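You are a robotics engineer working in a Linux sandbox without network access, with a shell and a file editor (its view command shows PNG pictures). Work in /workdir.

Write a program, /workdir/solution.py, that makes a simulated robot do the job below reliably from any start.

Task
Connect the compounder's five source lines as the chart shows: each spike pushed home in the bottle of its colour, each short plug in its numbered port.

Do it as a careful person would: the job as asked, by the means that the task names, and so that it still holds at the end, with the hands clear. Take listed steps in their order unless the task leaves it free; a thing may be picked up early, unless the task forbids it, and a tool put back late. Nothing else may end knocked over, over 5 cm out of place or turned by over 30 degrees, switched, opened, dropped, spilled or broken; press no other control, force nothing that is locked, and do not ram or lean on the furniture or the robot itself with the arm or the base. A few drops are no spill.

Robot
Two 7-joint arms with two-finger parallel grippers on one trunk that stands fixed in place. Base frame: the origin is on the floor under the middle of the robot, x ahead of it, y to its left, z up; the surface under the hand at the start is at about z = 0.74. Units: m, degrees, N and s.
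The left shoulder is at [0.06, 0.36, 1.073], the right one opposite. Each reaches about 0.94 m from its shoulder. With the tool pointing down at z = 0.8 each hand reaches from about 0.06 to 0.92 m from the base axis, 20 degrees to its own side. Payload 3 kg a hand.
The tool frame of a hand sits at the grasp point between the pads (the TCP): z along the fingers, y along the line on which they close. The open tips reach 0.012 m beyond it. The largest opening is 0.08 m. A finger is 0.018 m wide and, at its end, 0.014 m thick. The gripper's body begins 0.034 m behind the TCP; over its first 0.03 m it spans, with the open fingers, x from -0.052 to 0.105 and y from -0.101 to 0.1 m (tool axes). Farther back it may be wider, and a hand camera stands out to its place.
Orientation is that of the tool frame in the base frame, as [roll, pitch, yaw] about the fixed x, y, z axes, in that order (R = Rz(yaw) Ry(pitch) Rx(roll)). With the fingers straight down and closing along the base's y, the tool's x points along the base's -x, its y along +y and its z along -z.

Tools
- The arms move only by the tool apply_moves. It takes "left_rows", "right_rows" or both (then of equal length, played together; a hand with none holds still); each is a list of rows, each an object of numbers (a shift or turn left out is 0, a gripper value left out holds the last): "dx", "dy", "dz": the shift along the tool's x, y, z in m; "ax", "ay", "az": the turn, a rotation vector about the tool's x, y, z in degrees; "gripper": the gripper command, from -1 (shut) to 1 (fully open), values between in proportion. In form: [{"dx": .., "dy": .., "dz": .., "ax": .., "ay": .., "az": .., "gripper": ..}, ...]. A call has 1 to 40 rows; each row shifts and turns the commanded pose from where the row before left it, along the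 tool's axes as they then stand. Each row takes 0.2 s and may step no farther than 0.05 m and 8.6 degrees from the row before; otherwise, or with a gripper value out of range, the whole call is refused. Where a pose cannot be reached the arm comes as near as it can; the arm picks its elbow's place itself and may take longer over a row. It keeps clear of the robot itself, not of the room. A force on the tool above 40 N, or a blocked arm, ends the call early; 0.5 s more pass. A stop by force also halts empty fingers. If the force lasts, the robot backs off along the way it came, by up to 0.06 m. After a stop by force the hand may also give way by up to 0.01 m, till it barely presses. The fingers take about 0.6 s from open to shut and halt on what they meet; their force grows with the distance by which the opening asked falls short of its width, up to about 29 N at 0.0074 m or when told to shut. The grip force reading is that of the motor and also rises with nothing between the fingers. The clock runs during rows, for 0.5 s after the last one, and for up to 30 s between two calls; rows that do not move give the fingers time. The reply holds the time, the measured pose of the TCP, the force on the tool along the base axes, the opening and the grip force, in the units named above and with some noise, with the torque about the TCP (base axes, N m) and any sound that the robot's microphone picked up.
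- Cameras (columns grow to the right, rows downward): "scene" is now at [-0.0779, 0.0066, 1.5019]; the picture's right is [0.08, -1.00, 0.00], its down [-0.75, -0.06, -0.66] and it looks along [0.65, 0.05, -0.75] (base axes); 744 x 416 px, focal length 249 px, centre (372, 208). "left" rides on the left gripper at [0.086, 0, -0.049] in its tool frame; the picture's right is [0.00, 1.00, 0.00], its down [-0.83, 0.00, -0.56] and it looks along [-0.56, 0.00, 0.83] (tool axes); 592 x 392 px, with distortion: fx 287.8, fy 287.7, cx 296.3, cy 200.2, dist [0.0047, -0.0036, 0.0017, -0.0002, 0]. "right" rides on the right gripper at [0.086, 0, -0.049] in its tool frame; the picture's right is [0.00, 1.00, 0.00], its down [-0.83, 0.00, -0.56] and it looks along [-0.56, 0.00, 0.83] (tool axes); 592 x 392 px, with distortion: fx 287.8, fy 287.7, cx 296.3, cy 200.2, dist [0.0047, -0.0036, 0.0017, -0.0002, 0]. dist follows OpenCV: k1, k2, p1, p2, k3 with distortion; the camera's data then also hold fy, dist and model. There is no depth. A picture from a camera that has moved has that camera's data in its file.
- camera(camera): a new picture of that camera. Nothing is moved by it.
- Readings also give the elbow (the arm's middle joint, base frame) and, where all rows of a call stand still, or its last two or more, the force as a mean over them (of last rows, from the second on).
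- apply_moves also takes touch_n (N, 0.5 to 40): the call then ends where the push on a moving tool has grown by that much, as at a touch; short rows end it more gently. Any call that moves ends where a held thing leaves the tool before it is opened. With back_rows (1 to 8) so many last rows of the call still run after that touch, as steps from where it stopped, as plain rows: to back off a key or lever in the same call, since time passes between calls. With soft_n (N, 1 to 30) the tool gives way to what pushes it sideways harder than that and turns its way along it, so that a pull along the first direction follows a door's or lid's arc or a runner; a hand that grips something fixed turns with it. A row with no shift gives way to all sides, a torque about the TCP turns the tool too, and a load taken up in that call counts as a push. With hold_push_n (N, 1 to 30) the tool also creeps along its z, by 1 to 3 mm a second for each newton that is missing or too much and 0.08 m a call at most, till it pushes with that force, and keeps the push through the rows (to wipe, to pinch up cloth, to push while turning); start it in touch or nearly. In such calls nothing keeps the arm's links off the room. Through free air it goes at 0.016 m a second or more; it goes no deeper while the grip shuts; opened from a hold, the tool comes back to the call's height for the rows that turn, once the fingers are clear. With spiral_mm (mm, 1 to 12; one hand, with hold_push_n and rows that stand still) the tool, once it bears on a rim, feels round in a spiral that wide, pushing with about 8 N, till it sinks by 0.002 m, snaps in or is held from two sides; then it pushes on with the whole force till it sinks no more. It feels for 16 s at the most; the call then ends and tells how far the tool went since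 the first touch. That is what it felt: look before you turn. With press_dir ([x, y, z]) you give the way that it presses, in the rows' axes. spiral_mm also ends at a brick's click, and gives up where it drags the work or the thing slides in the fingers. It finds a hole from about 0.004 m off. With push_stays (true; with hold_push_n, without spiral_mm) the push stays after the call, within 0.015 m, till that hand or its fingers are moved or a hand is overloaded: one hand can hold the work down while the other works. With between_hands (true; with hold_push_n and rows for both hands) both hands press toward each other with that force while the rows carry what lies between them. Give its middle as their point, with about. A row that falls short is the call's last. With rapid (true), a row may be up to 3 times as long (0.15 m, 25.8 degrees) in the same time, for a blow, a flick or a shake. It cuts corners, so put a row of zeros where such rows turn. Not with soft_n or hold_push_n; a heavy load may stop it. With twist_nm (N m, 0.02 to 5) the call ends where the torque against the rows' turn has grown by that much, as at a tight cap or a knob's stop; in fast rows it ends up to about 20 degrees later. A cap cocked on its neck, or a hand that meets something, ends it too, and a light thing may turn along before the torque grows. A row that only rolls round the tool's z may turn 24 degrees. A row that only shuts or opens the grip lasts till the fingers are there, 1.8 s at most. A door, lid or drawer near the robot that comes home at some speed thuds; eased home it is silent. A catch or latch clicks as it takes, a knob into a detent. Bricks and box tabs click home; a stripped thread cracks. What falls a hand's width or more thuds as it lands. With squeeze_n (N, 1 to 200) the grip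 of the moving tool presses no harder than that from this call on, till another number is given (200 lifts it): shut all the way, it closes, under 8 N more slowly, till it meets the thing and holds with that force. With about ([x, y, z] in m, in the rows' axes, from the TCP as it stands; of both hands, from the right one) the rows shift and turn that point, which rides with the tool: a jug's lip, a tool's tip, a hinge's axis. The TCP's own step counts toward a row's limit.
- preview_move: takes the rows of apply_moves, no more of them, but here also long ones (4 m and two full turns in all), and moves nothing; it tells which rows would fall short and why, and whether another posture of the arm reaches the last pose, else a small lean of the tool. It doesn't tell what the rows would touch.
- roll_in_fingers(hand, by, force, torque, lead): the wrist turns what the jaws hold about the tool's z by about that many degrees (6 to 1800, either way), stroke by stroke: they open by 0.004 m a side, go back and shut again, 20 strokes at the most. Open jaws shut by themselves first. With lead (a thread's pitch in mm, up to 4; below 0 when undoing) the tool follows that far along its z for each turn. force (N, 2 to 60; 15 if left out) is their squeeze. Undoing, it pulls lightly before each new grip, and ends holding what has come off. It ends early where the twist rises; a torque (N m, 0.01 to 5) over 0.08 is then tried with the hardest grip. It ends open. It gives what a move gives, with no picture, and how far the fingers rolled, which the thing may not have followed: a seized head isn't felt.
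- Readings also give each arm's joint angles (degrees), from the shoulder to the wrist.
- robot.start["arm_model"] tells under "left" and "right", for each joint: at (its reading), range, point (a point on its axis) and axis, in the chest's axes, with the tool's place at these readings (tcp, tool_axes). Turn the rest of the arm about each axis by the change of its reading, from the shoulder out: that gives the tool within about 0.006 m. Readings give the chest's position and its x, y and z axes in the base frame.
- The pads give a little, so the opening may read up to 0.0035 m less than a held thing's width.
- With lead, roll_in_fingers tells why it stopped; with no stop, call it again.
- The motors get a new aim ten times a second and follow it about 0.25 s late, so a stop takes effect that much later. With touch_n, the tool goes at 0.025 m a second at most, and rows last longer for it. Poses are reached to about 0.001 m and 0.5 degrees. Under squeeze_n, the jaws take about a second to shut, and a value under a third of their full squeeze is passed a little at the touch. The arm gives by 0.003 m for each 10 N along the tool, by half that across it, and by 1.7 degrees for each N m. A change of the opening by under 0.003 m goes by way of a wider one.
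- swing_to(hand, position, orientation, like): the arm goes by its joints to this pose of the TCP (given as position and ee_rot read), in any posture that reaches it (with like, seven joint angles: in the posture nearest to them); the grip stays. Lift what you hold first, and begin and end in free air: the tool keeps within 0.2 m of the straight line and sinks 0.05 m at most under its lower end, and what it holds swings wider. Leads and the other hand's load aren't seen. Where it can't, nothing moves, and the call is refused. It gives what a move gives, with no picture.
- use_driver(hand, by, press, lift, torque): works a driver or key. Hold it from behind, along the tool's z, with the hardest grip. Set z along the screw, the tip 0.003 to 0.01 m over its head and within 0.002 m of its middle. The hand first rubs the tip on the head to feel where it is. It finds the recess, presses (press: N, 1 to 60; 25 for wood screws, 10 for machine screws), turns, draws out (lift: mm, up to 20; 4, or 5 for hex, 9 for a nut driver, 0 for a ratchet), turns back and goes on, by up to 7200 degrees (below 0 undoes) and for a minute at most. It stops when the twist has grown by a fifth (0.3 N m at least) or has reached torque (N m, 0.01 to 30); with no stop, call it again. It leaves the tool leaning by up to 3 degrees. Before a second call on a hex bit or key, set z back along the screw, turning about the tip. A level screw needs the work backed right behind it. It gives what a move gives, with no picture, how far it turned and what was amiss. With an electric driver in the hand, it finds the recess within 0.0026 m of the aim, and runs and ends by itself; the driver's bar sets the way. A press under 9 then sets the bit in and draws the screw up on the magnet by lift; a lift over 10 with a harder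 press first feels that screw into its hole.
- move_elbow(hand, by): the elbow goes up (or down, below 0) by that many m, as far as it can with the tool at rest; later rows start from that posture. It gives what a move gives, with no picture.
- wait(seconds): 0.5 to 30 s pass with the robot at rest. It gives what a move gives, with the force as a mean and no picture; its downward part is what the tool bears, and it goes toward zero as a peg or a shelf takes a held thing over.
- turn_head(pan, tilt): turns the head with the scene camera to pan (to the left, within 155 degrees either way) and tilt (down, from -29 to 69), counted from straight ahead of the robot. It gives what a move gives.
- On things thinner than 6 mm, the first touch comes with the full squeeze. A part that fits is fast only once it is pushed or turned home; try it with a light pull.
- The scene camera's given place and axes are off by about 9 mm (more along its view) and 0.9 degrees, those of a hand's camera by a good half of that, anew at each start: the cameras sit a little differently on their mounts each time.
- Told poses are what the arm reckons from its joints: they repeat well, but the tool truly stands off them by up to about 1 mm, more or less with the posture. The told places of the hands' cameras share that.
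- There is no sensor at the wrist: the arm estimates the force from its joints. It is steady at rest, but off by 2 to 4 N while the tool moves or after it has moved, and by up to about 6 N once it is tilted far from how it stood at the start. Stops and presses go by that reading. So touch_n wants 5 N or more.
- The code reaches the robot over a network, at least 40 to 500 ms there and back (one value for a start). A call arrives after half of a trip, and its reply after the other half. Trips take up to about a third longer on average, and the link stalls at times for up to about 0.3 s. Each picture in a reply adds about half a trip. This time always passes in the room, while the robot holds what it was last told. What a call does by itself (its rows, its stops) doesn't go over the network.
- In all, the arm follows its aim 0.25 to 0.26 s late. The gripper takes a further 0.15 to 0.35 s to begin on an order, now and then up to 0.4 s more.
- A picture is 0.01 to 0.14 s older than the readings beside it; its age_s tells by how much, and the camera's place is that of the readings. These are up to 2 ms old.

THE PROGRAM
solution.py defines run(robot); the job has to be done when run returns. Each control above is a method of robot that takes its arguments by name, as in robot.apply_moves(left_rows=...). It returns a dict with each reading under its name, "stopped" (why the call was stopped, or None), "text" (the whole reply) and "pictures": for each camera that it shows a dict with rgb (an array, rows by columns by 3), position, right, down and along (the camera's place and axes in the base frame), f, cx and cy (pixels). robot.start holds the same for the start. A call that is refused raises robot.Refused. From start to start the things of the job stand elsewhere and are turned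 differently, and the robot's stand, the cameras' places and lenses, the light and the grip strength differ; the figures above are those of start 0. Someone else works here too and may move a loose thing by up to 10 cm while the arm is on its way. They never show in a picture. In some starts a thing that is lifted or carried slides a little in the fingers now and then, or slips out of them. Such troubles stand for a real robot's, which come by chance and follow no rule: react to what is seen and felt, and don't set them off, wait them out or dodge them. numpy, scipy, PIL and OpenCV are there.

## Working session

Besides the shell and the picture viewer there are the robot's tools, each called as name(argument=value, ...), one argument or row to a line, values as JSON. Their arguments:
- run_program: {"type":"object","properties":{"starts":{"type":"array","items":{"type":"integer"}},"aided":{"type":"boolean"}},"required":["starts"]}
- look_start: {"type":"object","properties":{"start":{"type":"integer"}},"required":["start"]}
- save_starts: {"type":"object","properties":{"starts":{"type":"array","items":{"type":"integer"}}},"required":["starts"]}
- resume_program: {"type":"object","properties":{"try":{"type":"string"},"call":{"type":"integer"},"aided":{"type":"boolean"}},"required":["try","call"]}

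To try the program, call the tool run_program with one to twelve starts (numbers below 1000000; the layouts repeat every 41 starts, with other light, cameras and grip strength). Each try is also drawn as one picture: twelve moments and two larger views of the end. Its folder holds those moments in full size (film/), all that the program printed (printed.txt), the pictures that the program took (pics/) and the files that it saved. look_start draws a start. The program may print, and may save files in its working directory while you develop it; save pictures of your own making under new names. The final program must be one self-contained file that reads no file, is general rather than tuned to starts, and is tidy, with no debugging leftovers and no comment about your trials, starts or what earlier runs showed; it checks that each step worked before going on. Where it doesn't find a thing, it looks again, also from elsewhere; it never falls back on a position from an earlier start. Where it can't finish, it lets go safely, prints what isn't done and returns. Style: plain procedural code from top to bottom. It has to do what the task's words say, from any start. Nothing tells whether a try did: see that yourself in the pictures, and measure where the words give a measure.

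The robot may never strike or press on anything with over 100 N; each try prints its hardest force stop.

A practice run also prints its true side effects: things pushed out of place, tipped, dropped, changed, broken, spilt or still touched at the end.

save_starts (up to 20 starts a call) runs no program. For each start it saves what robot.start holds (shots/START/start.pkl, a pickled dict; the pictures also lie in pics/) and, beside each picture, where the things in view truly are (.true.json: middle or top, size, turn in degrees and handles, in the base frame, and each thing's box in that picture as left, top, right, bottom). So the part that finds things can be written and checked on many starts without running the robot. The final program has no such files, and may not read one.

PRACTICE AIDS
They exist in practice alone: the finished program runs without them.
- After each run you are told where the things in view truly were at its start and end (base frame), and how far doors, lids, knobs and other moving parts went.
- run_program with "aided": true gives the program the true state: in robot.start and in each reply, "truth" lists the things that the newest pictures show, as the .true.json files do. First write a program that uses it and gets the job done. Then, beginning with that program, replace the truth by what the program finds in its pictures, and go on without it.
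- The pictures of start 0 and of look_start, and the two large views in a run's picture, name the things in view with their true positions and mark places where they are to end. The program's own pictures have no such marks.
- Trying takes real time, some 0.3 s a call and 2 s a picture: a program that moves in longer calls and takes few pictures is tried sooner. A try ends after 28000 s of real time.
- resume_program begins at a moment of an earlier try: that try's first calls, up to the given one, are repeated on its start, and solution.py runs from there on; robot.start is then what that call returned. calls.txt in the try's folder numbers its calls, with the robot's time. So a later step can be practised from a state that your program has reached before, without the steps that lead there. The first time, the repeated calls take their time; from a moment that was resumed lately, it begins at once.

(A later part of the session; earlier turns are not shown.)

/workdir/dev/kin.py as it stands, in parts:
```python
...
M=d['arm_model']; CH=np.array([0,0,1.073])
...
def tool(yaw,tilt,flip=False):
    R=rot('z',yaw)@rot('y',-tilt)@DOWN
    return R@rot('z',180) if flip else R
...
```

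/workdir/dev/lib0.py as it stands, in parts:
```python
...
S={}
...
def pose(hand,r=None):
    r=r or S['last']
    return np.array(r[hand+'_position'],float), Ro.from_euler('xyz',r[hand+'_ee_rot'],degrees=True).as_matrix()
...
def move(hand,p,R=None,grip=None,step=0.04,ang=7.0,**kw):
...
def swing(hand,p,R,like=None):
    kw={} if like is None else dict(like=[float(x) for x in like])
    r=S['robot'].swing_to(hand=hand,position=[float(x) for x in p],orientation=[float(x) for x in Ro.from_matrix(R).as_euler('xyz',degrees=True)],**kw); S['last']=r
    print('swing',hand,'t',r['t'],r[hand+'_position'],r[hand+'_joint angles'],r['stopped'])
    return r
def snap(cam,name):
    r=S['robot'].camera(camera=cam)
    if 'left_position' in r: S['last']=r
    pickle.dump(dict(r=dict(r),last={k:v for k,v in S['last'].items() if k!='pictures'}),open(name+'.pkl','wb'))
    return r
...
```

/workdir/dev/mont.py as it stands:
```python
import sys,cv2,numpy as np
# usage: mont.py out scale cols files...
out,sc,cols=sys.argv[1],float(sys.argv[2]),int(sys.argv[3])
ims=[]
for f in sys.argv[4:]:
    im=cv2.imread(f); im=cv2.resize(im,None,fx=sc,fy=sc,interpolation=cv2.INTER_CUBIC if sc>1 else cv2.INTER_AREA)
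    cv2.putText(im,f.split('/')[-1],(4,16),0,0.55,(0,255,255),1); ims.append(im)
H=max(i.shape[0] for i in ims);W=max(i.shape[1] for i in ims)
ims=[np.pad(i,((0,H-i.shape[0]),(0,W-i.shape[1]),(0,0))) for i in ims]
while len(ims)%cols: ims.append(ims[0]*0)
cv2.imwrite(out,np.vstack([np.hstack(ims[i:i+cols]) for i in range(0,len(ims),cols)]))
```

View /workdir/v/a.png

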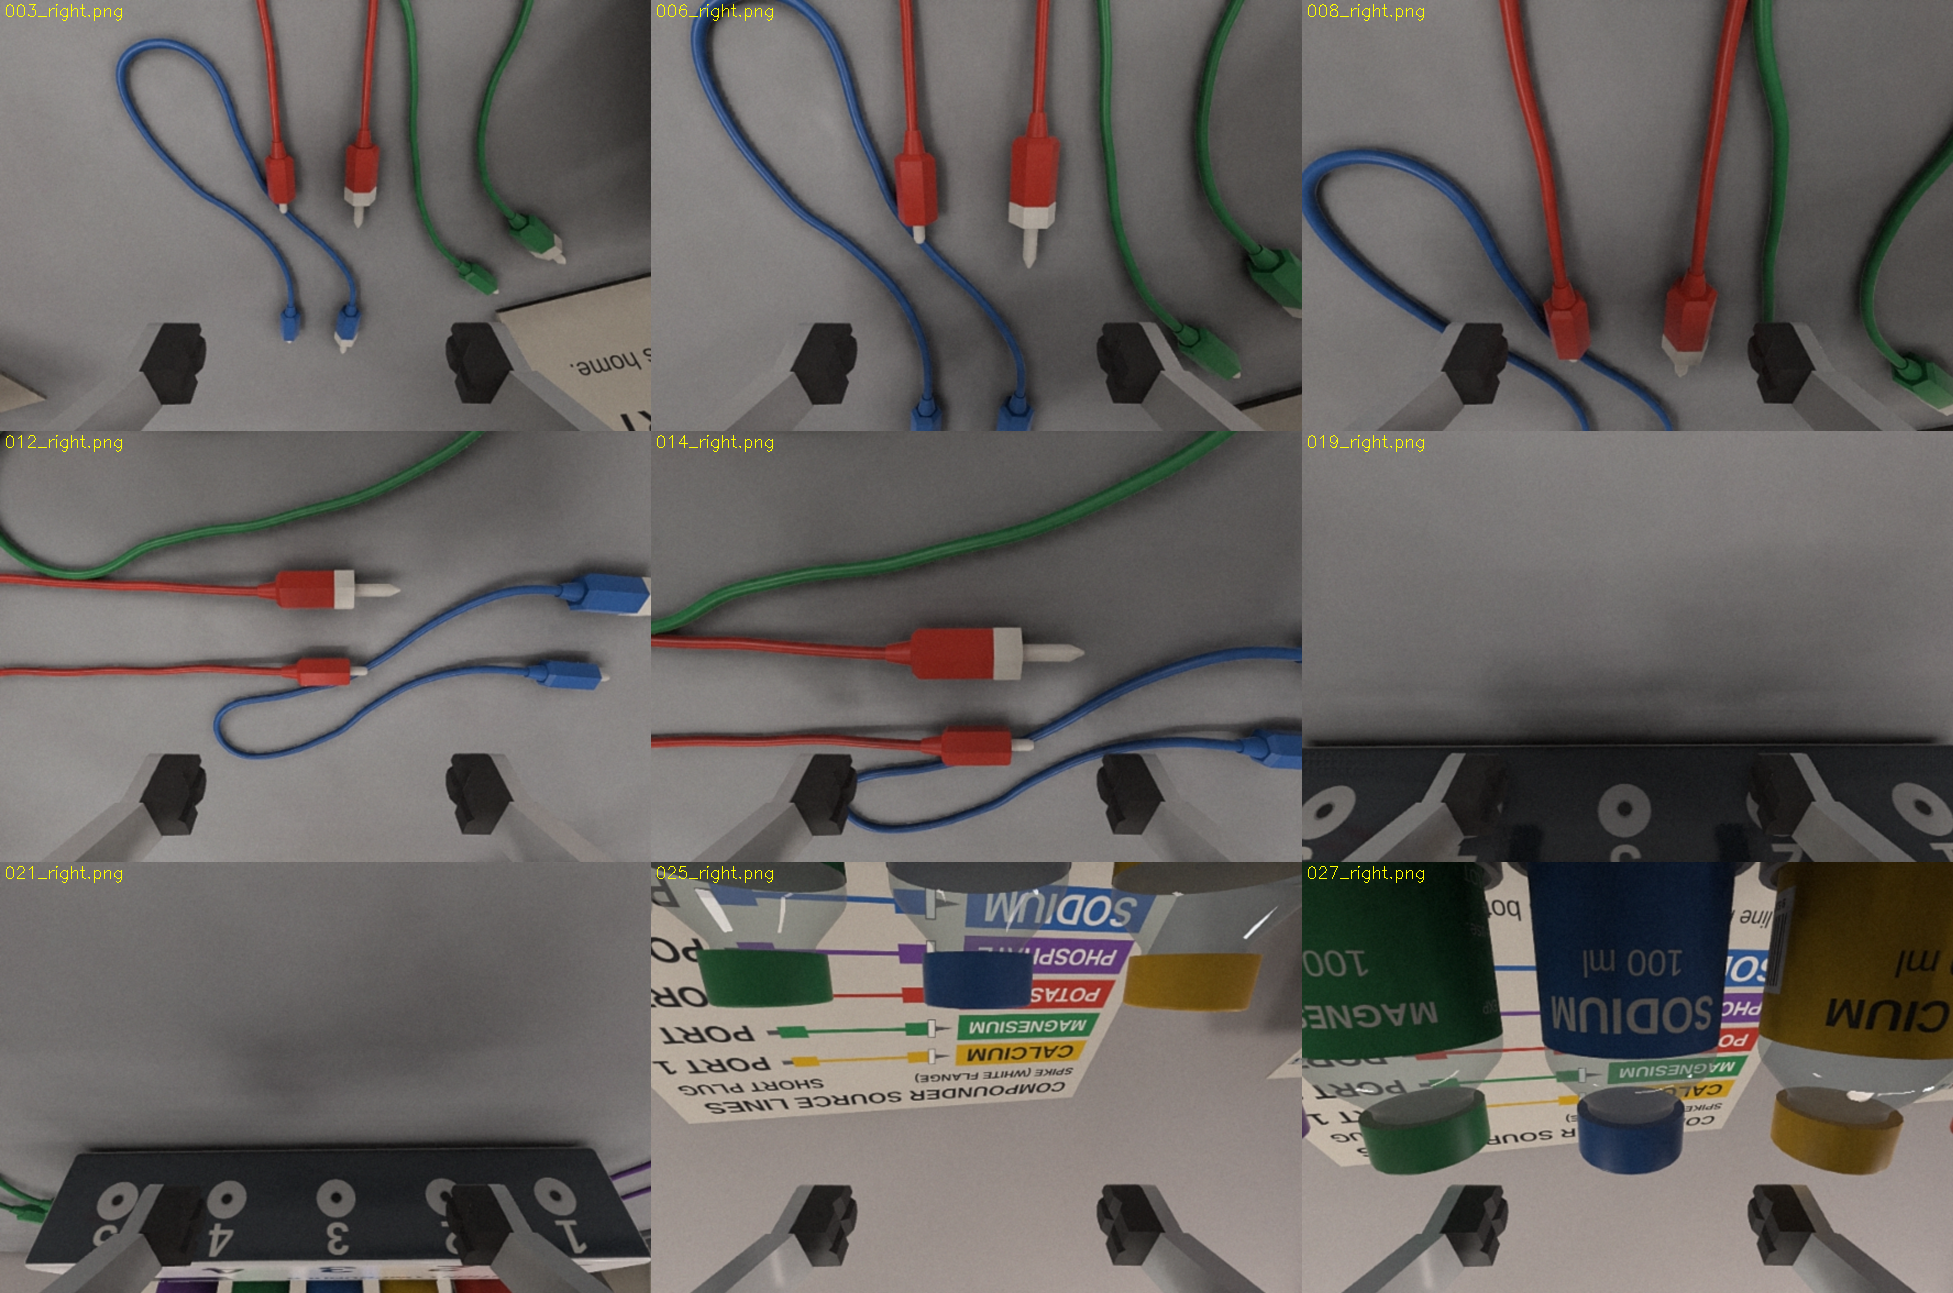

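```bash
cd /workdir; cat > dev/geo.py <<'EOF'
import pickle, glob, numpy as np, cv2
from scipy.spatial.transform import Rotation as Ro
from scipy.optimize import least_squares
from scipy import ndimage as ndi
np.set_printoptions(precision=4,suppress=True,linewidth=200)
V=[]
for f in sorted(glob.glob('runs/003_start0/r?.pkl')+glob.glob('runs/004_start0/r?.pkl')):
    d=pickle.load(open(f,'rb')); c=d['r']['pictures']['right']; r=d['last']
    R=Ro.from_euler('xyz',r['right_ee_rot'],degrees=True).as_matrix(); p=np.array(r['right_position'])
    C=np.array([c['right'],c['down'],c['along']]).T
    V.append(dict(f=f,c=c,R=R,p=p,C=C))
    if __name__=='__main__': print(f,R.T@(c['position']-p),Ro.from_matrix(R.T@C).as_rotvec(degrees=True))
def proj(v,P,m=np.zeros(6)):
    c=v['c']; C=v['C']@Ro.from_rotvec(m[3:]).as_matrix(); o=c['position']+v['C']@m[:3]
    X=(np.atleast_2d(P)-o)@C; x,y=X[:,0]/X[:,2],X[:,1]/X[:,2]; k1,k2,p1,p2,k3=c['dist']; r2=x*x+y*y; g=1+k1*r2+k2*r2*r2
    return np.c_[c['f']*(x*g+2*p1*x*y+p2*(r2+2*x*x))+c['cx'], c['fy']*(y*g+p1*(r2+2*y*y)+2*p2*x*y)+c['cy']]
def rect(v,o,a,b,half,res,m=np.zeros(6)):
    nu,nv=int(half[0]/res),int(half[1]/res)
    U,W=np.meshgrid(np.arange(-nu,nu+1)*res,np.arange(-nv,nv+1)*res)
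    uv=proj(v,o+U.reshape(-1,1)*a+W.reshape(-1,1)*b,m).astype(np.float32)
    return cv2.remap(v['c']['rgb'],uv[:,0].reshape(U.shape),uv[:,1].reshape(U.shape),cv2.INTER_CUBIC)
yaw=np.radians(10.4); ex=np.array([np.cos(yaw),np.sin(yaw),0]); ey=np.array([-ex[1],ex[0],0]); ez=np.array([0,0,1.]); c0=np.array([0.665,0.032,0.74])
if __name__=='__main__':
    ims=[rect(V[i],c0-0.08*ex+0.03*ez,-ey,-ez,(0.17,0.04),0.00025) for i in (0,1,2,3,9,10)]
    cv2.imwrite('v/a.png',np.vstack(ims)[:,:,::-1])
EOF
python3 dev/geo.py
```

```text
runs/003_start0/r0.pkl [ 0.0861  0.0007 -0.0487] [-27.0712 -26.7231  87.0305]
runs/003_start0/r1.pkl [ 0.0864  0.0002 -0.0487] [-26.8296 -26.8402  87.0492]
runs/003_start0/r2.pkl [ 0.0867  0.001  -0.049 ] [-26.9569 -27.0939  87.1302]
runs/003_start0/r3.pkl [ 0.087  -0.0002 -0.049 ] [-26.869  -26.7329  86.8459]
runs/004_start0/r0.pkl [ 0.0867  0.0001 -0.0492] [-26.9718 -26.8113  87.063 ]
runs/004_start0/r1.pkl [ 0.0869 -0.0004 -0.048 ] [-26.8882 -26.8071  87.0778]
runs/004_start0/r2.pkl [ 0.0862 -0.0002 -0.0489] [-26.7849 -26.7083  87.2203]
runs/004_start0/r3.pkl [ 0.086  -0.0009 -0.049 ] [-26.7863 -26.6932  86.939 ]
runs/004_start0/r4.pkl [ 0.0863 -0.0008 -0.0486] [-26.7586 -26.736   87.1001]
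runs/004_start0/r5.pkl [ 0.0865  0.0005 -0.0489] [-26.9797 -26.8622  87.0433]
runs/004_start0/r6.pkl [ 0.0864 -0.0001 -0.0493] [-26.7624 -26.8923  87.0169]
runs/004_start0/r7.pkl [ 0.0856  0.0003 -0.0495] [-26.8996 -26.8461  87.0716]
runs/004_start0/r8.pkl [ 0.086   0.0001 -0.0494] [-26.8262 -26.8119  87.0578]
```

View /workdir/v/a.png

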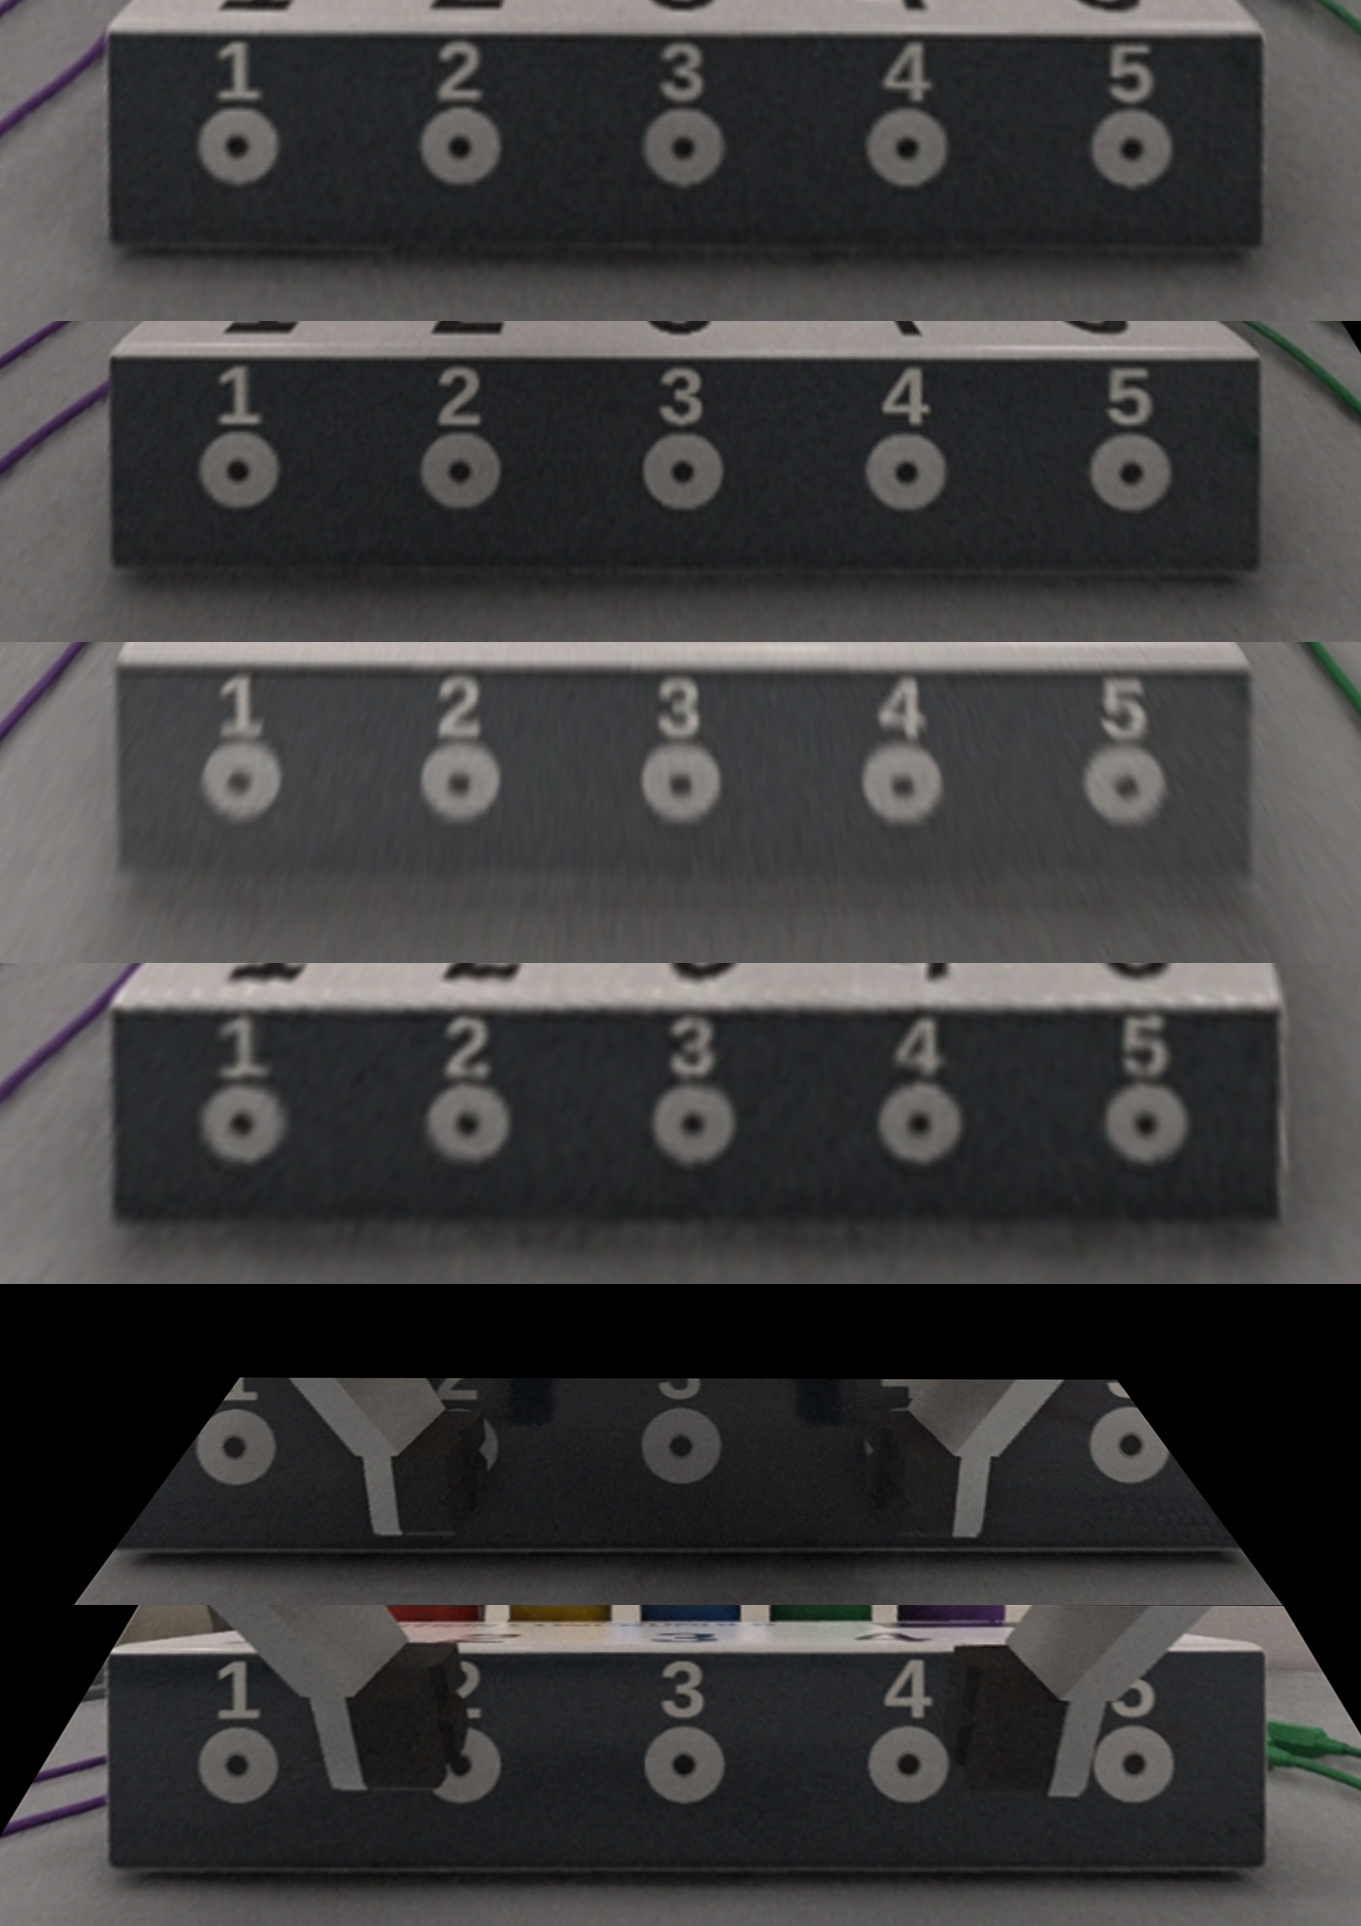

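```bash
cd /workdir; cat > dev/geo2.py <<'EOF'
import sys; sys.path.insert(0,'dev')
from geo import *
def find(v,o,a,b,tmplf,m,search=0.006,res=0.00025,rad=0.0115):
    im=rect(v,o,a,b,(rad+search,rad+search),res,m).astype(np.float32).mean(2)
    n=int(rad/res); U,W=np.meshgrid(np.arange(-n,n+1)*res,np.arange(-n,n+1)*res)
    T=cv2.GaussianBlur(tmplf(np.hypot(U,W)).astype(np.float32),(0,0),2)
    sc=cv2.matchTemplate(im,T,cv2.TM_CCOEFF_NORMED); _,mx,_,(i,j)=cv2.minMaxLoc(sc)
    if not(0<i<sc.shape[1]-1 and 0<j<sc.shape[0]-1): return None,0
    di=0.5*(sc[j,i-1]-sc[j,i+1])/(sc[j,i-1]-2*mx+sc[j,i+1]); dj=0.5*(sc[j-1,i]-sc[j+1,i])/(sc[j-1,i]-2*mx+sc[j+1,i])
    P=o+a*(i+di-(sc.shape[1]-1)/2)*res+b*(j+dj-(sc.shape[0]-1)/2)*res
    return proj(v,P,m)[0],mx
ring=lambda r:(r<0.010)*(r>0.0027)*1.0
sept=lambda r:(r>0.0025)*1.0
obs=[]
for k in (0,1,2,3,9,10):
    for i in range(5):
        uv,sc=find(V[k],c0-0.08*ex+0.032*ez+(2-i)*0.056*ey,ey,ez,ring,np.zeros(6))
        if sc>0.85: obs.append((k,0,i,uv))
for k in (2,3):
    for i in range(5):
        uv,sc=find(V[k],c0+0.044*ex+0.126*ez+(2-i)*0.057*ey,ey,ex,sept,np.zeros(6),rad=0.005)
        print(k,i,uv,sc)
        if sc>0.7: obs.append((k,1,i,uv))
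def model(x,kind,i):
    e=np.array([np.cos(x[2]),np.sin(x[2]),0]); f=np.array([-e[1],e[0],0]); o=np.array([x[0],x[1],0])
    return o+(2-i)*x[4]*f+x[3]*ez if kind==0 else o+(2-i)*x[6]*f+x[5]*e+0.866*ez+x[7]*f
for mode in ('cam','tcp'):
    if mode=='tcp':
        v0=V[0]; A=v0['R'].T@(v0['c']['position']-v0['p']); B=v0['R'].T@v0['C']
        for v in V: v['c']=dict(v['c'],position=v['p']+v['R']@A); v['C']=v['R']@B
    f=lambda x:np.concatenate([proj(V[k],model(x,kind,i),x[8:])[0]-uv for k,kind,i,uv in obs])
    s=least_squares(f,np.r_[0.586,0.018,0.18,0.772,0.056,0.124,0.057,0,np.zeros(6)],x_scale=0.001)
    print(mode,s.x,np.degrees(s.x[2]),np.sqrt(np.mean(s.fun**2)),len(obs)); print(np.sqrt(np.diag(np.linalg.inv(s.jac.T@s.jac)))*0.3)
    if mode=='cam': pickle.dump(s.x,open('dev/x0.pkl','wb'))
EOF
python3 dev/geo2.py
cat > dev/geo3.py <<'EOF'
import sys; sys.path.insert(0,'dev')
from geo import *
x=pickle.load(open('dev/x0.pkl','rb')); m=x[8:]
e=np.array([np.cos(np.radians(-23)),np.sin(np.radians(-23)),0]); f=np.array([-e[1],e[0],0])
ims=[]
for k in (5,8):
  for o in ([0.664,-0.271,0.7475],[0.645,-0.311,0.7465]):
    im=rect(V[k],np.array(o),e,-f,(0.045,0.015),0.0001,m)
    for i in range(0,901,50): cv2.line(im,(i,0),(i,12 if i%100!=50 else 25),(255,255,0),1)
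    for i in range(0,301,50): cv2.line(im,(0,i),(12,i),(255,255,0),1)
    ims.append(im)
cv2.imwrite('v/a.png',np.vstack([np.hstack(ims[:2]),np.hstack(ims[2:])])[:,:,::-1])
cv2.imwrite('v/b.png',np.vstack([cv2.resize(cv2.convertScaleAbs(V[k]['c']['rgb'][280:392,100:500],alpha=2.0),None,fx=4,fy=4,interpolation=cv2.INTER_CUBIC) for k in (11,12,4)])[:,:,::-1])
EOF
python3 dev/geo3.py
```

```text
2 0 [442.707 342.392] 0.3798705041408539
2 1 [360.6176 336.3821] 0.9701429605484009
2 2 [280.9816 336.3192] 0.9658440351486206
2 3 [201.0642 336.3647] 0.9614028930664062
2 4 None 0
3 0 None 0
3 1 [459.721  348.2585] 0.9486086964607239
3 2 [410.6723 352.8132] 0.939727783203125
3 3 [364.068  357.1633] 0.8052331209182739
3 4 [315.9312 365.5072] 0.4567667245864868
cam [ 0.5845  0.0253  0.1859  0.7709  0.057   0.1239  0.0568  0.0003  0.007  -0.0002 -0.0037  0.0029  0.0087 -0.0036] 10.653968155995992 0.2561651358967232 32
[0.0005 0.0021 0.0013 0.0003 0.0001 0.0006 0.0002 0.0001 0.0021 0.0006 0.0003 0.001  0.0009 0.0008]
tcp [ 0.5876  0.0035  0.1824  0.7711  0.0571  0.1251  0.0573  0.0002 -0.0151 -0.0015 -0.0052 -0.0015  0.004  -0.001 ] 10.451016729656507 0.4384124155413579 32
[0.0005 0.0021 0.0013 0.0003 0.0001 0.0006 0.0002 0.0001 0.002  0.0006 0.0003 0.001  0.0008 0.0008]
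```

View /workdir/v/a.png

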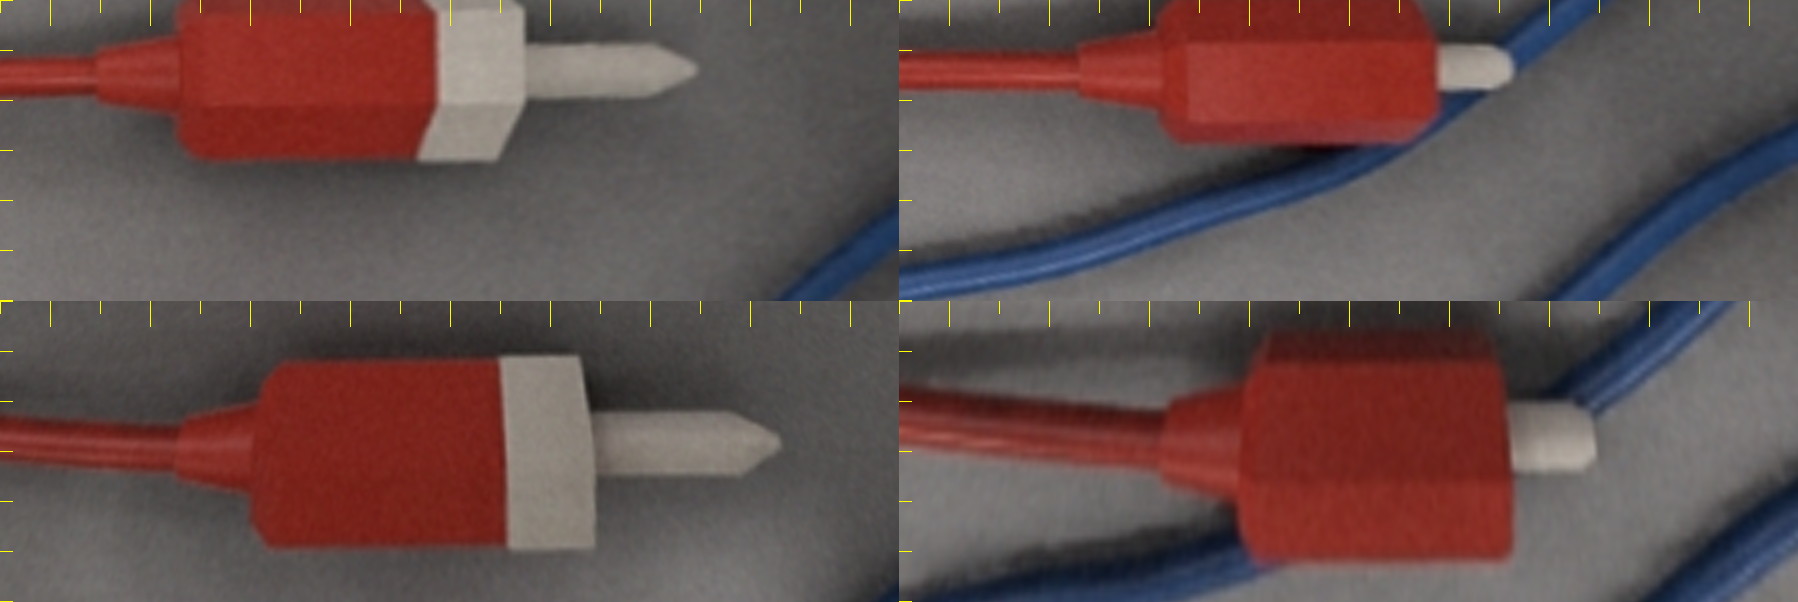

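View /workdir/v/b.png

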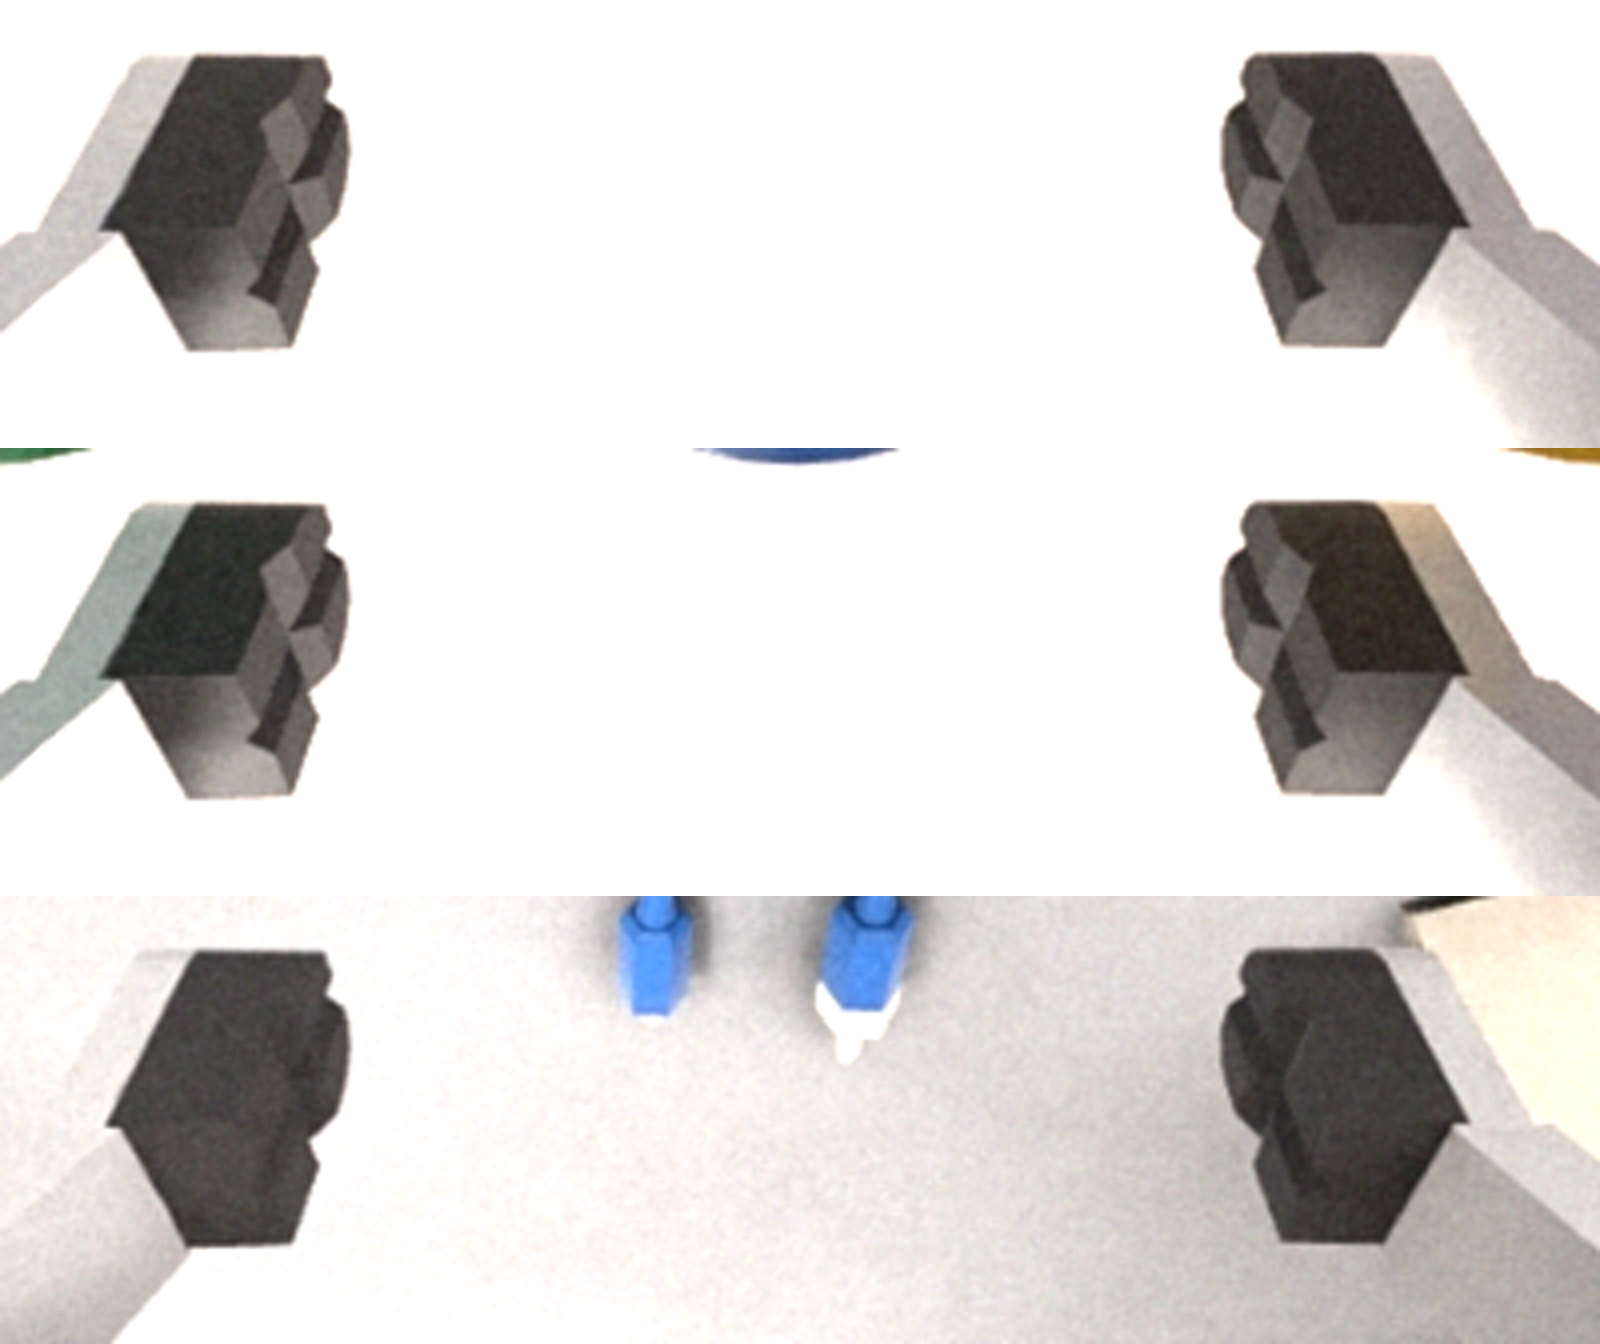

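```bash
cd /workdir; cat > dev/kin2.py <<'EOF'
import sys; sys.path.insert(0,'dev')
from kin import *
from multiprocessing import Pool
rng=np.random.default_rng(0)
def rodr(a,th):
    K=np.array([[0,-a[2],a[1]],[a[2],0,-a[0]],[-a[1],a[0],0]])
    return np.eye(3)+np.sin(th)[:,None,None]*K+(1-np.cos(th))[:,None,None]*(K@K)
def fkb(hand,Q):
    m=M[hand]; n=len(Q); R=np.tile(np.eye(3),(n,1,1)); t=np.zeros((n,3)); P=[];A=[]
    for i in range(7):
        a=np.array(m['axis'][i]); a=a/np.linalg.norm(a); p=np.array(m['point'][i])
        P.append(R@p+t+CH); A.append(R@a)
        Ri=rodr(a,np.radians(Q[:,i]-m['at'][i])); t=t+np.einsum('nij,nj->ni',R,p-Ri@p); R=R@Ri
    return R@np.array(m['tcp'])+t+CH, R@np.array(m['tool_axes']).T, np.stack(P,1), np.stack(A,1)
def ikb(hand,p,R,Q,it=60):
    lo,hi=np.array(M[hand]['range']).T
    for _ in range(it):
        a,B,P,A=fkb(hand,Q)
        e=np.c_[p-a,0.3*Ro.from_matrix(R@B.transpose(0,2,1)).as_rotvec()]
        J=np.concatenate([np.cross(A,a[:,None]-P),0.3*A],2).transpose(0,2,1)
        dq=np.einsum('nij,ni->nj',J,np.linalg.solve(J@J.transpose(0,2,1)+1e-4*np.eye(6),e[...,None])[...,0])
        dq*=np.minimum(1,0.4/np.abs(dq).max(1,keepdims=True).clip(1e-9))
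        Q=np.clip(Q+np.degrees(dq),lo,hi)
    return Q,np.linalg.norm(e,axis=1),P
if __name__=='__main__':
  hand='right'; lo,hi=np.array(M[hand]['range']).T
  for y in (-0.2,0,0.25):
   for x in (0.69,0.78):
    for yaw in (-20,0,20,40):
      Q,e,P=ikb(hand,np.array([x,y,0.885]),tool(yaw,90,True),rng.uniform(lo,hi,(400,7)))
      mg=np.minimum(Q-lo,hi-Q).min(1); ok=(e<5e-4)&(P[:,3,2]>1.0)&(Q[:,1]>-20)
      out=''
      for br in (np.abs(Q[:,4])<90,np.abs(Q[:,4])>=90):
        i=np.argmax(np.where(ok&br,mg,-1))
        out+= (f'{Q[i].round()} mg {mg[i]:.0f} el {P[i,3].round(2)} wr {P[i,4].round(2)} | ' if (ok&br).any() else 'none | ')
      print(x,y,yaw,out)
EOF
python3 dev/kin2.py
```

```text
0.69 -0.2 -20 [  82.   92.  -56.  108.   83.  -33. -162.] mg 0 el [ 0.17 -0.06  1.02] wr [ 0.49 -0.15  0.8 ] | [  73.   50.  -49.  119. -116.   48.   -2.] mg 48 el [ 0.2  -0.11  1.23] wr [ 0.49 -0.13  0.97] | 
0.69 -0.2 0 none | [  89.   75.  -67.  121. -142.   39.   43.] mg 22 el [ 0.14 -0.05  1.12] wr [ 0.48 -0.14  0.95] | 
0.69 -0.2 20 none | [-63.  83.  69. 123. 150.  45. -58.] mg 14 el [ 0.27 -0.61  1.08] wr [ 0.52 -0.34  0.93] | 
0.69 -0.2 40 none | [-51.  57.  57. 120. 127.  43. -13.] mg 37 el [ 0.3  -0.54  1.21] wr [ 0.54 -0.35  0.97] | 
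0.78 -0.2 -20 [ 79.  99. -84.  98. -82.   4.   2.] mg 0 el [ 0.2  -0.07  1.02] wr [ 0.59 -0.13  0.97] | [  55.   53.  -40.  101. -118.   47.   -9.] mg 46 el [ 0.27 -0.15  1.21] wr [ 0.58 -0.14  0.97] | 
0.78 -0.2 0 none | [  73.   76.  -65.  103. -144.   35.   38.] mg 20 el [ 0.22 -0.08  1.12] wr [ 0.57 -0.15  0.95] | 
0.78 -0.2 20 none | [-51.  82.  68. 104. 150.  38. -50.] mg 14 el [ 0.32 -0.56  1.09] wr [ 0.61 -0.33  0.94] | 
0.78 -0.2 40 [ -42.   94.   59.   92.  -73.  -33. -199.] mg 0 el [ 0.34 -0.52  1.01] wr [ 0.6  -0.31  0.8 ] | [-36.  58.  48. 102. 123.  42.  -0.] mg 41 el [ 0.34 -0.48  1.2 ] wr [ 0.62 -0.33  0.97] | 
0.69 0 -20 [ 77.  58. -43.  98. -89.  51. -27.] mg 41 el [ 0.18 -0.08  1.19] wr [0.48 0.03 0.96] | [  48.   47.   -7.   99. -110.   72.  -30.] mg 52 el [ 0.26 -0.15  1.23] wr [0.48 0.03 0.96] | 
0.69 0 0 [  86.   94.  -58.   92.   79.  -33. -166.] mg 0 el [ 0.15 -0.05  1.01] wr [ 0.48 -0.02  0.8 ] | [  79.   56.  -47.  104. -121.   43.   -2.] mg 43 el [ 0.18 -0.08  1.2 ] wr [ 0.48 -0.    0.97] | 
0.69 0 20 none | [  94.   78.  -66.  106. -147.   38.   45.] mg 17 el [ 0.12 -0.04  1.11] wr [ 0.47 -0.01  0.95] | 
0.69 0 40 none | [-34.  78.  67. 106. 147.  37. -45.] mg 17 el [ 0.36 -0.47  1.11] wr [ 0.57 -0.18  0.95] | 
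0.78 0 -20 [ 62.  65. -38.  79. -90.  49. -34.] mg 34 el [ 0.25 -0.11  1.15] wr [0.57 0.02 0.96] | [  36.   57.    1.   80. -116.   68.  -38.] mg 42 el [ 0.31 -0.18  1.18] wr [0.57 0.02 0.95] | 
0.78 0 0 [ 81.  99. -86.  81. -89.   5.   7.] mg 0 el [ 0.19 -0.07  1.02] wr [0.57 0.01 0.97] | [  61.   60.  -38.   86. -124.   41.   -9.] mg 39 el [ 0.25 -0.12  1.17] wr [ 0.57 -0.01  0.97] | 
0.78 0 20 none | [  79.   86.  -69.   86. -149.   31.   48.] mg 13 el [ 0.19 -0.06  1.07] wr [ 0.56 -0.01  0.94] | 
0.78 0 40 none | [-21.  74.  59.  86. 140.  32. -25.] mg 24 el [ 0.38 -0.41  1.12] wr [ 0.65 -0.16  0.96] | 
0.69 0.25 -20 none | none | 
0.69 0.25 0 [ 67.  76. -33.  52. -85.  47. -47.] mg 23 el [ 0.23 -0.08  1.08] wr [0.48 0.19 0.95] | [  49.   72.    6.   53. -118.   62.  -50.] mg 27 el [ 0.27 -0.11  1.09] wr [0.48 0.18 0.94] | 
0.69 0.25 20 [ 82.  92. -77.  59. -82.  12. -13.] mg 7 el [ 0.19 -0.06  1.04] wr [0.5  0.16 0.97] | [  59.   66.  -18.   63. -130.   40.  -24.] mg 33 el [ 0.25 -0.1   1.13] wr [0.51 0.15 0.97] | 
0.69 0.25 40 none | [  80.   84.  -63.   61. -149.   26.   37.] mg 15 el [ 0.19 -0.06  1.07] wr [0.5  0.16 0.96] | 
0.78 0.25 -20 none | none | 
0.78 0.25 0 none | none | 
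0.78 0.25 20 none | none | 
0.78 0.25 40 none | none | 
```

```bash
cd /workdir; cat >> dev/lib0.py <<'EOF'
def truth(r,name):
    for t in r.get('truth',[]):
        if t['name']==name: return t
def inhand(r,hand,name):
    t=truth(r,name)
    if t is None: print('no truth',name); return
    p,R=pose(hand); print(name,{k:t[k] for k in t if k not in('name','box','size')},'in tool',R.T@(np.array(t['centre'])-p)*1000)
def grip(hand,width,**kw):
    r=S['robot'].apply_moves(**{hand+'_rows':[{'gripper':max(-1,width/0.04-1)}]},**kw); S['last']=r
    print('grip',r['t'],r[hand+'_opening'],r[hand+'_grasp_force'],r[hand+'_force'],r['stopped']); return r
def extra(r):
    return [l for l in r['text'].split('\n') if not l.startswith(('t:','left','right','chest','head'))]
def head(deg): return np.array([np.cos(np.radians(deg)),np.sin(np.radians(deg)),0])
Z=np.array([0,0,1.])
EOF
cat > dev/e3.py <<'EOF'
def run(robot):
    S['robot']=robot; S['last']=robot.start
    t=truth(robot.start,'red line spike'); a=head(t['yaw']+90); g=np.array(t['centre'])-0.012*a
    r=move('left',[0.45,0.45,1.05],tool(0,0))
    r=move('right',[g[0],g[1],0.80],tool(t['yaw']+90,0),grip=0.03/0.04-1)
    r=move('right',[g[0],g[1],0.76],tool(t['yaw']+90,0))
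    snap('right','r0')
    r=move('right',[g[0],g[1],0.745],tool(t['yaw']+90,0),touch_n=6,step=0.002); print(extra(r))
    r=move('right',[g[0],g[1],0.7525],tool(t['yaw']+90,0))
    grip('right',0)
    inhand(snap('right','r1'),'right','red line spike')
    r=move('right',[g[0],g[1],0.85],tool(t['yaw']+90,0)); print(extra(r))
    inhand(snap('right','r2'),'right','red line spike')
    r=move('right',[0.5,-0.05,0.95],tool(0,0))
    r=move('left',[0.5,0.13,1.04],tool(-90,20))
    inhand(snap('left','l0'),'right','red line spike')
    r=move('left',[0.45,0.55,1.05],tool(0,0))
    b=np.array([0.688,0.152,0.866])
    swing('right',b-0.12*head(10)+0.1*Z,tool(10,90,True),like=[60,60,-30,90,-122,43,-10])
    inhand(snap('right','r3'),'right','red line spike'); snap('scene','s0')
    r=move('right',b+0.05*Z,tool(10,90,True))
    inhand(snap('right','r4'),'right','red line spike'); snap('scene','s1')
EOF
cat dev/lib0.py dev/e3.py > solution.py
```

```text
(no output)
```

run_program(
  starts=[0],
  aided=true,
)

```text
start 0: the program ran to its end; ended at 32 s after 20 calls; force stops 0; side effects: sl red line spike is still touched; picture: runs/005_start0/film.png
truly, at the start (base frame, m): red source line middle [0.536, -0.242, 0.743]; red line spike middle [0.664, -0.271, 0.747], turned -113.0 degrees; red line plug middle [0.645, -0.311, 0.746], turned -113.0 degrees; yellow source line middle [0.496, 0.404, 0.743]; yellow line spike middle [0.624, 0.374, 0.747], turned -113.0 degrees; yellow line plug middle [0.605, 0.335, 0.746], turned -113.0 degrees; blue source line middle [0.648, -0.331, 0.743]; blue line spike middle [0.78, -0.323, 0.747], turned -118.0 degrees; blue line plug middle [0.757, -0.361, 0.746], turned -118.0 degrees; green source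 line middle [0.635, -0.211, 0.743]; green line spike middle [0.745, -0.178, 0.747], turned -61.0 degrees; green line plug middle [0.764, -0.218, 0.746], turned -61.0 degrees; purple source line middle [0.614, 0.255, 0.743]; purple line spike middle [0.742, 0.286, 0.747], turned -86.0 degrees; purple line plug middle [0.743, 0.242, 0.746], turned -86.0 degrees; potassium bottle middle [0.688, 0.152, 0.814], turned -80.0 degrees
truly, at the end (base frame, m): red source line middle [0.64, 0.049, 0.858]; red line spike middle [0.696, 0.153, 0.904], turned 99.0 degrees; red line plug middle [0.578, -0.117, 0.75], turned 125.0 degrees; yellow source line middle [0.496, 0.404, 0.743]; yellow line spike middle [0.624, 0.374, 0.747], turned -113.0 degrees; blue source line middle [0.648, -0.331, 0.743]; blue line spike middle [0.78, -0.323, 0.747], turned -118.0 degrees; blue line plug middle [0.757, -0.361, 0.746], turned -118.0 degrees; green source line middle [0.633, -0.212, 0.743]; green line spike middle [0.745, -0.178, 0.747], turned -61.0 degrees; green line plug middle [0.761, -0.219, 0.746], turned -59.0 degrees; purple source line middle [0.614, 0.255, 0.743]; purple line spike middle [0.742, 0.286, 0.747], turned -86.0 degrees; potassium bottle middle [0.688, 0.152, 0.814], turned -80.0 degrees; calcium bottle middle [0.698, 0.096, 0.814], turned -80.0 degrees; sodium bottle middle [0.708, 0.04, 0.814], turned -80.0 degrees
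stop None []
move right t 8.6 [ 0.6532 -0.2662  0.7562] err [ 0.2461  0.1112 11.2   ] 0.33 F [-1.1, 1.5, 2.9] op 0.0295 q [9.6, 39.0, -0.6, 113.6, 0.6, 27.5, 31.4] stop stopped in row 5 (right hand): the force on the tool changed by as much as was asked; the commanded pose now lies on the row's line, as far along as the tool got []
["stopped in row 5 (right hand): the force on the tool changed by as much as was asked; the commanded pose now lies on the row's line, as far along as the tool got"]
move right t 9.6 [ 0.6529 -0.2662  0.7556] err [-0.0539  0.1112  3.1   ] 0.32 F [-2.9, 0.9, 8.5] op 0.0295 q [9.4, 39.1, -0.4, 113.8, 1.0, 27.0, 31.3] stop None []
grip 11.1 0.0156 28.8 [-3.5, 2.0, 9.5] None
red line spike {'centre': [0.664, -0.27, 0.748], 'yaw': -113.0, 'tilt': 90, 'foot_top_z': [0.74, 0.755]} in tool [-10.9758  -0.1309   7.7572]
move right t 12.9 [ 0.6513 -0.2679  0.8459] err [-1.6539 -1.5888 -4.1   ] 0.41 F [-0.4, -0.9, 0.2] op 0.0156 q [10.1, 27.4, -1.2, 116.6, 0.4, 36.2, 31.8] stop None []
[]
red line spike {'centre': [0.662, -0.272, 0.838], 'yaw': -113.0, 'tilt': 90, 'foot_top_z': [0.831, 0.846]} in tool [-11.4507   0.4819   7.8968]
move right t 16.0 [ 0.5013 -0.0494  0.9521] err [1.3 0.6 2.1] 0.42 F [-1.2, 0.6, 1.0] op 0.0156 q [24.3, 7.7, 10.8, 128.0, -1.5, 44.3, 36.2] stop None []
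move left t 19.6 [0.5    0.1297 1.0402] err [ 0.  -0.3  0.2] 0.1 F [1.9, 0.7, 0.8] op 0.08 q [32.5, -9.8, -9.3, 137.1, 23.2, 46.9, -81.9] stop None []
red line spike {'centre': [0.512, -0.05, 0.944], 'yaw': -90.0, 'tilt': 90, 'foot_top_z': [0.936, 0.951]} in tool [-10.7002  -0.1099   8.1997]
move left t 23.7 [0.4496 0.5508 1.0499] err [-0.4  0.8 -0.1] 0.24 F [1.9, 1.0, 0.5] op 0.08 q [-9.1, -19.0, -16.3, 141.6, -6.1, 56.7, -21.2] stop None []
swing right t 28.7 [0.5698, 0.1314, 0.9661] [82.4, 34.7, -32.5, 112.4, -122.6, 52.9, -18.8] None
red line spike {'centre': [0.578, 0.133, 0.954], 'yaw': 99.0, 'tilt': 1, 'foot_top_z': [0.928, 0.981]} in tool [-12.0855  -0.1689   8.3739]
move right t 31.3 [0.688  0.1521 0.9162] err [0.  0.1 0.2] 0.3 F [0.4, -1.3, 2.3] op 0.0156 q [67.8, 53.7, -29.6, 86.3, -124.0, 43.9, -17.7] stop None []
red line spike {'centre': [0.696, 0.153, 0.904], 'yaw': 99.0, 'tilt': 1, 'foot_top_z': [0.878, 0.93]} in tool [-12.2      0.5449   8.032 ]
```

```bash
cd /workdir; D=$(ls -d runs/*/ | tail -1); echo $D; cat $D/calls.txt | tail -3; python3 dev/mont.py v/a.png 1.0 3 $(ls $D/pics/*.png | tail -n +4)
```

```text
runs/005_start0/
18 31.3 s apply_moves
19 31.6 s camera
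20 32.0 s camera
```

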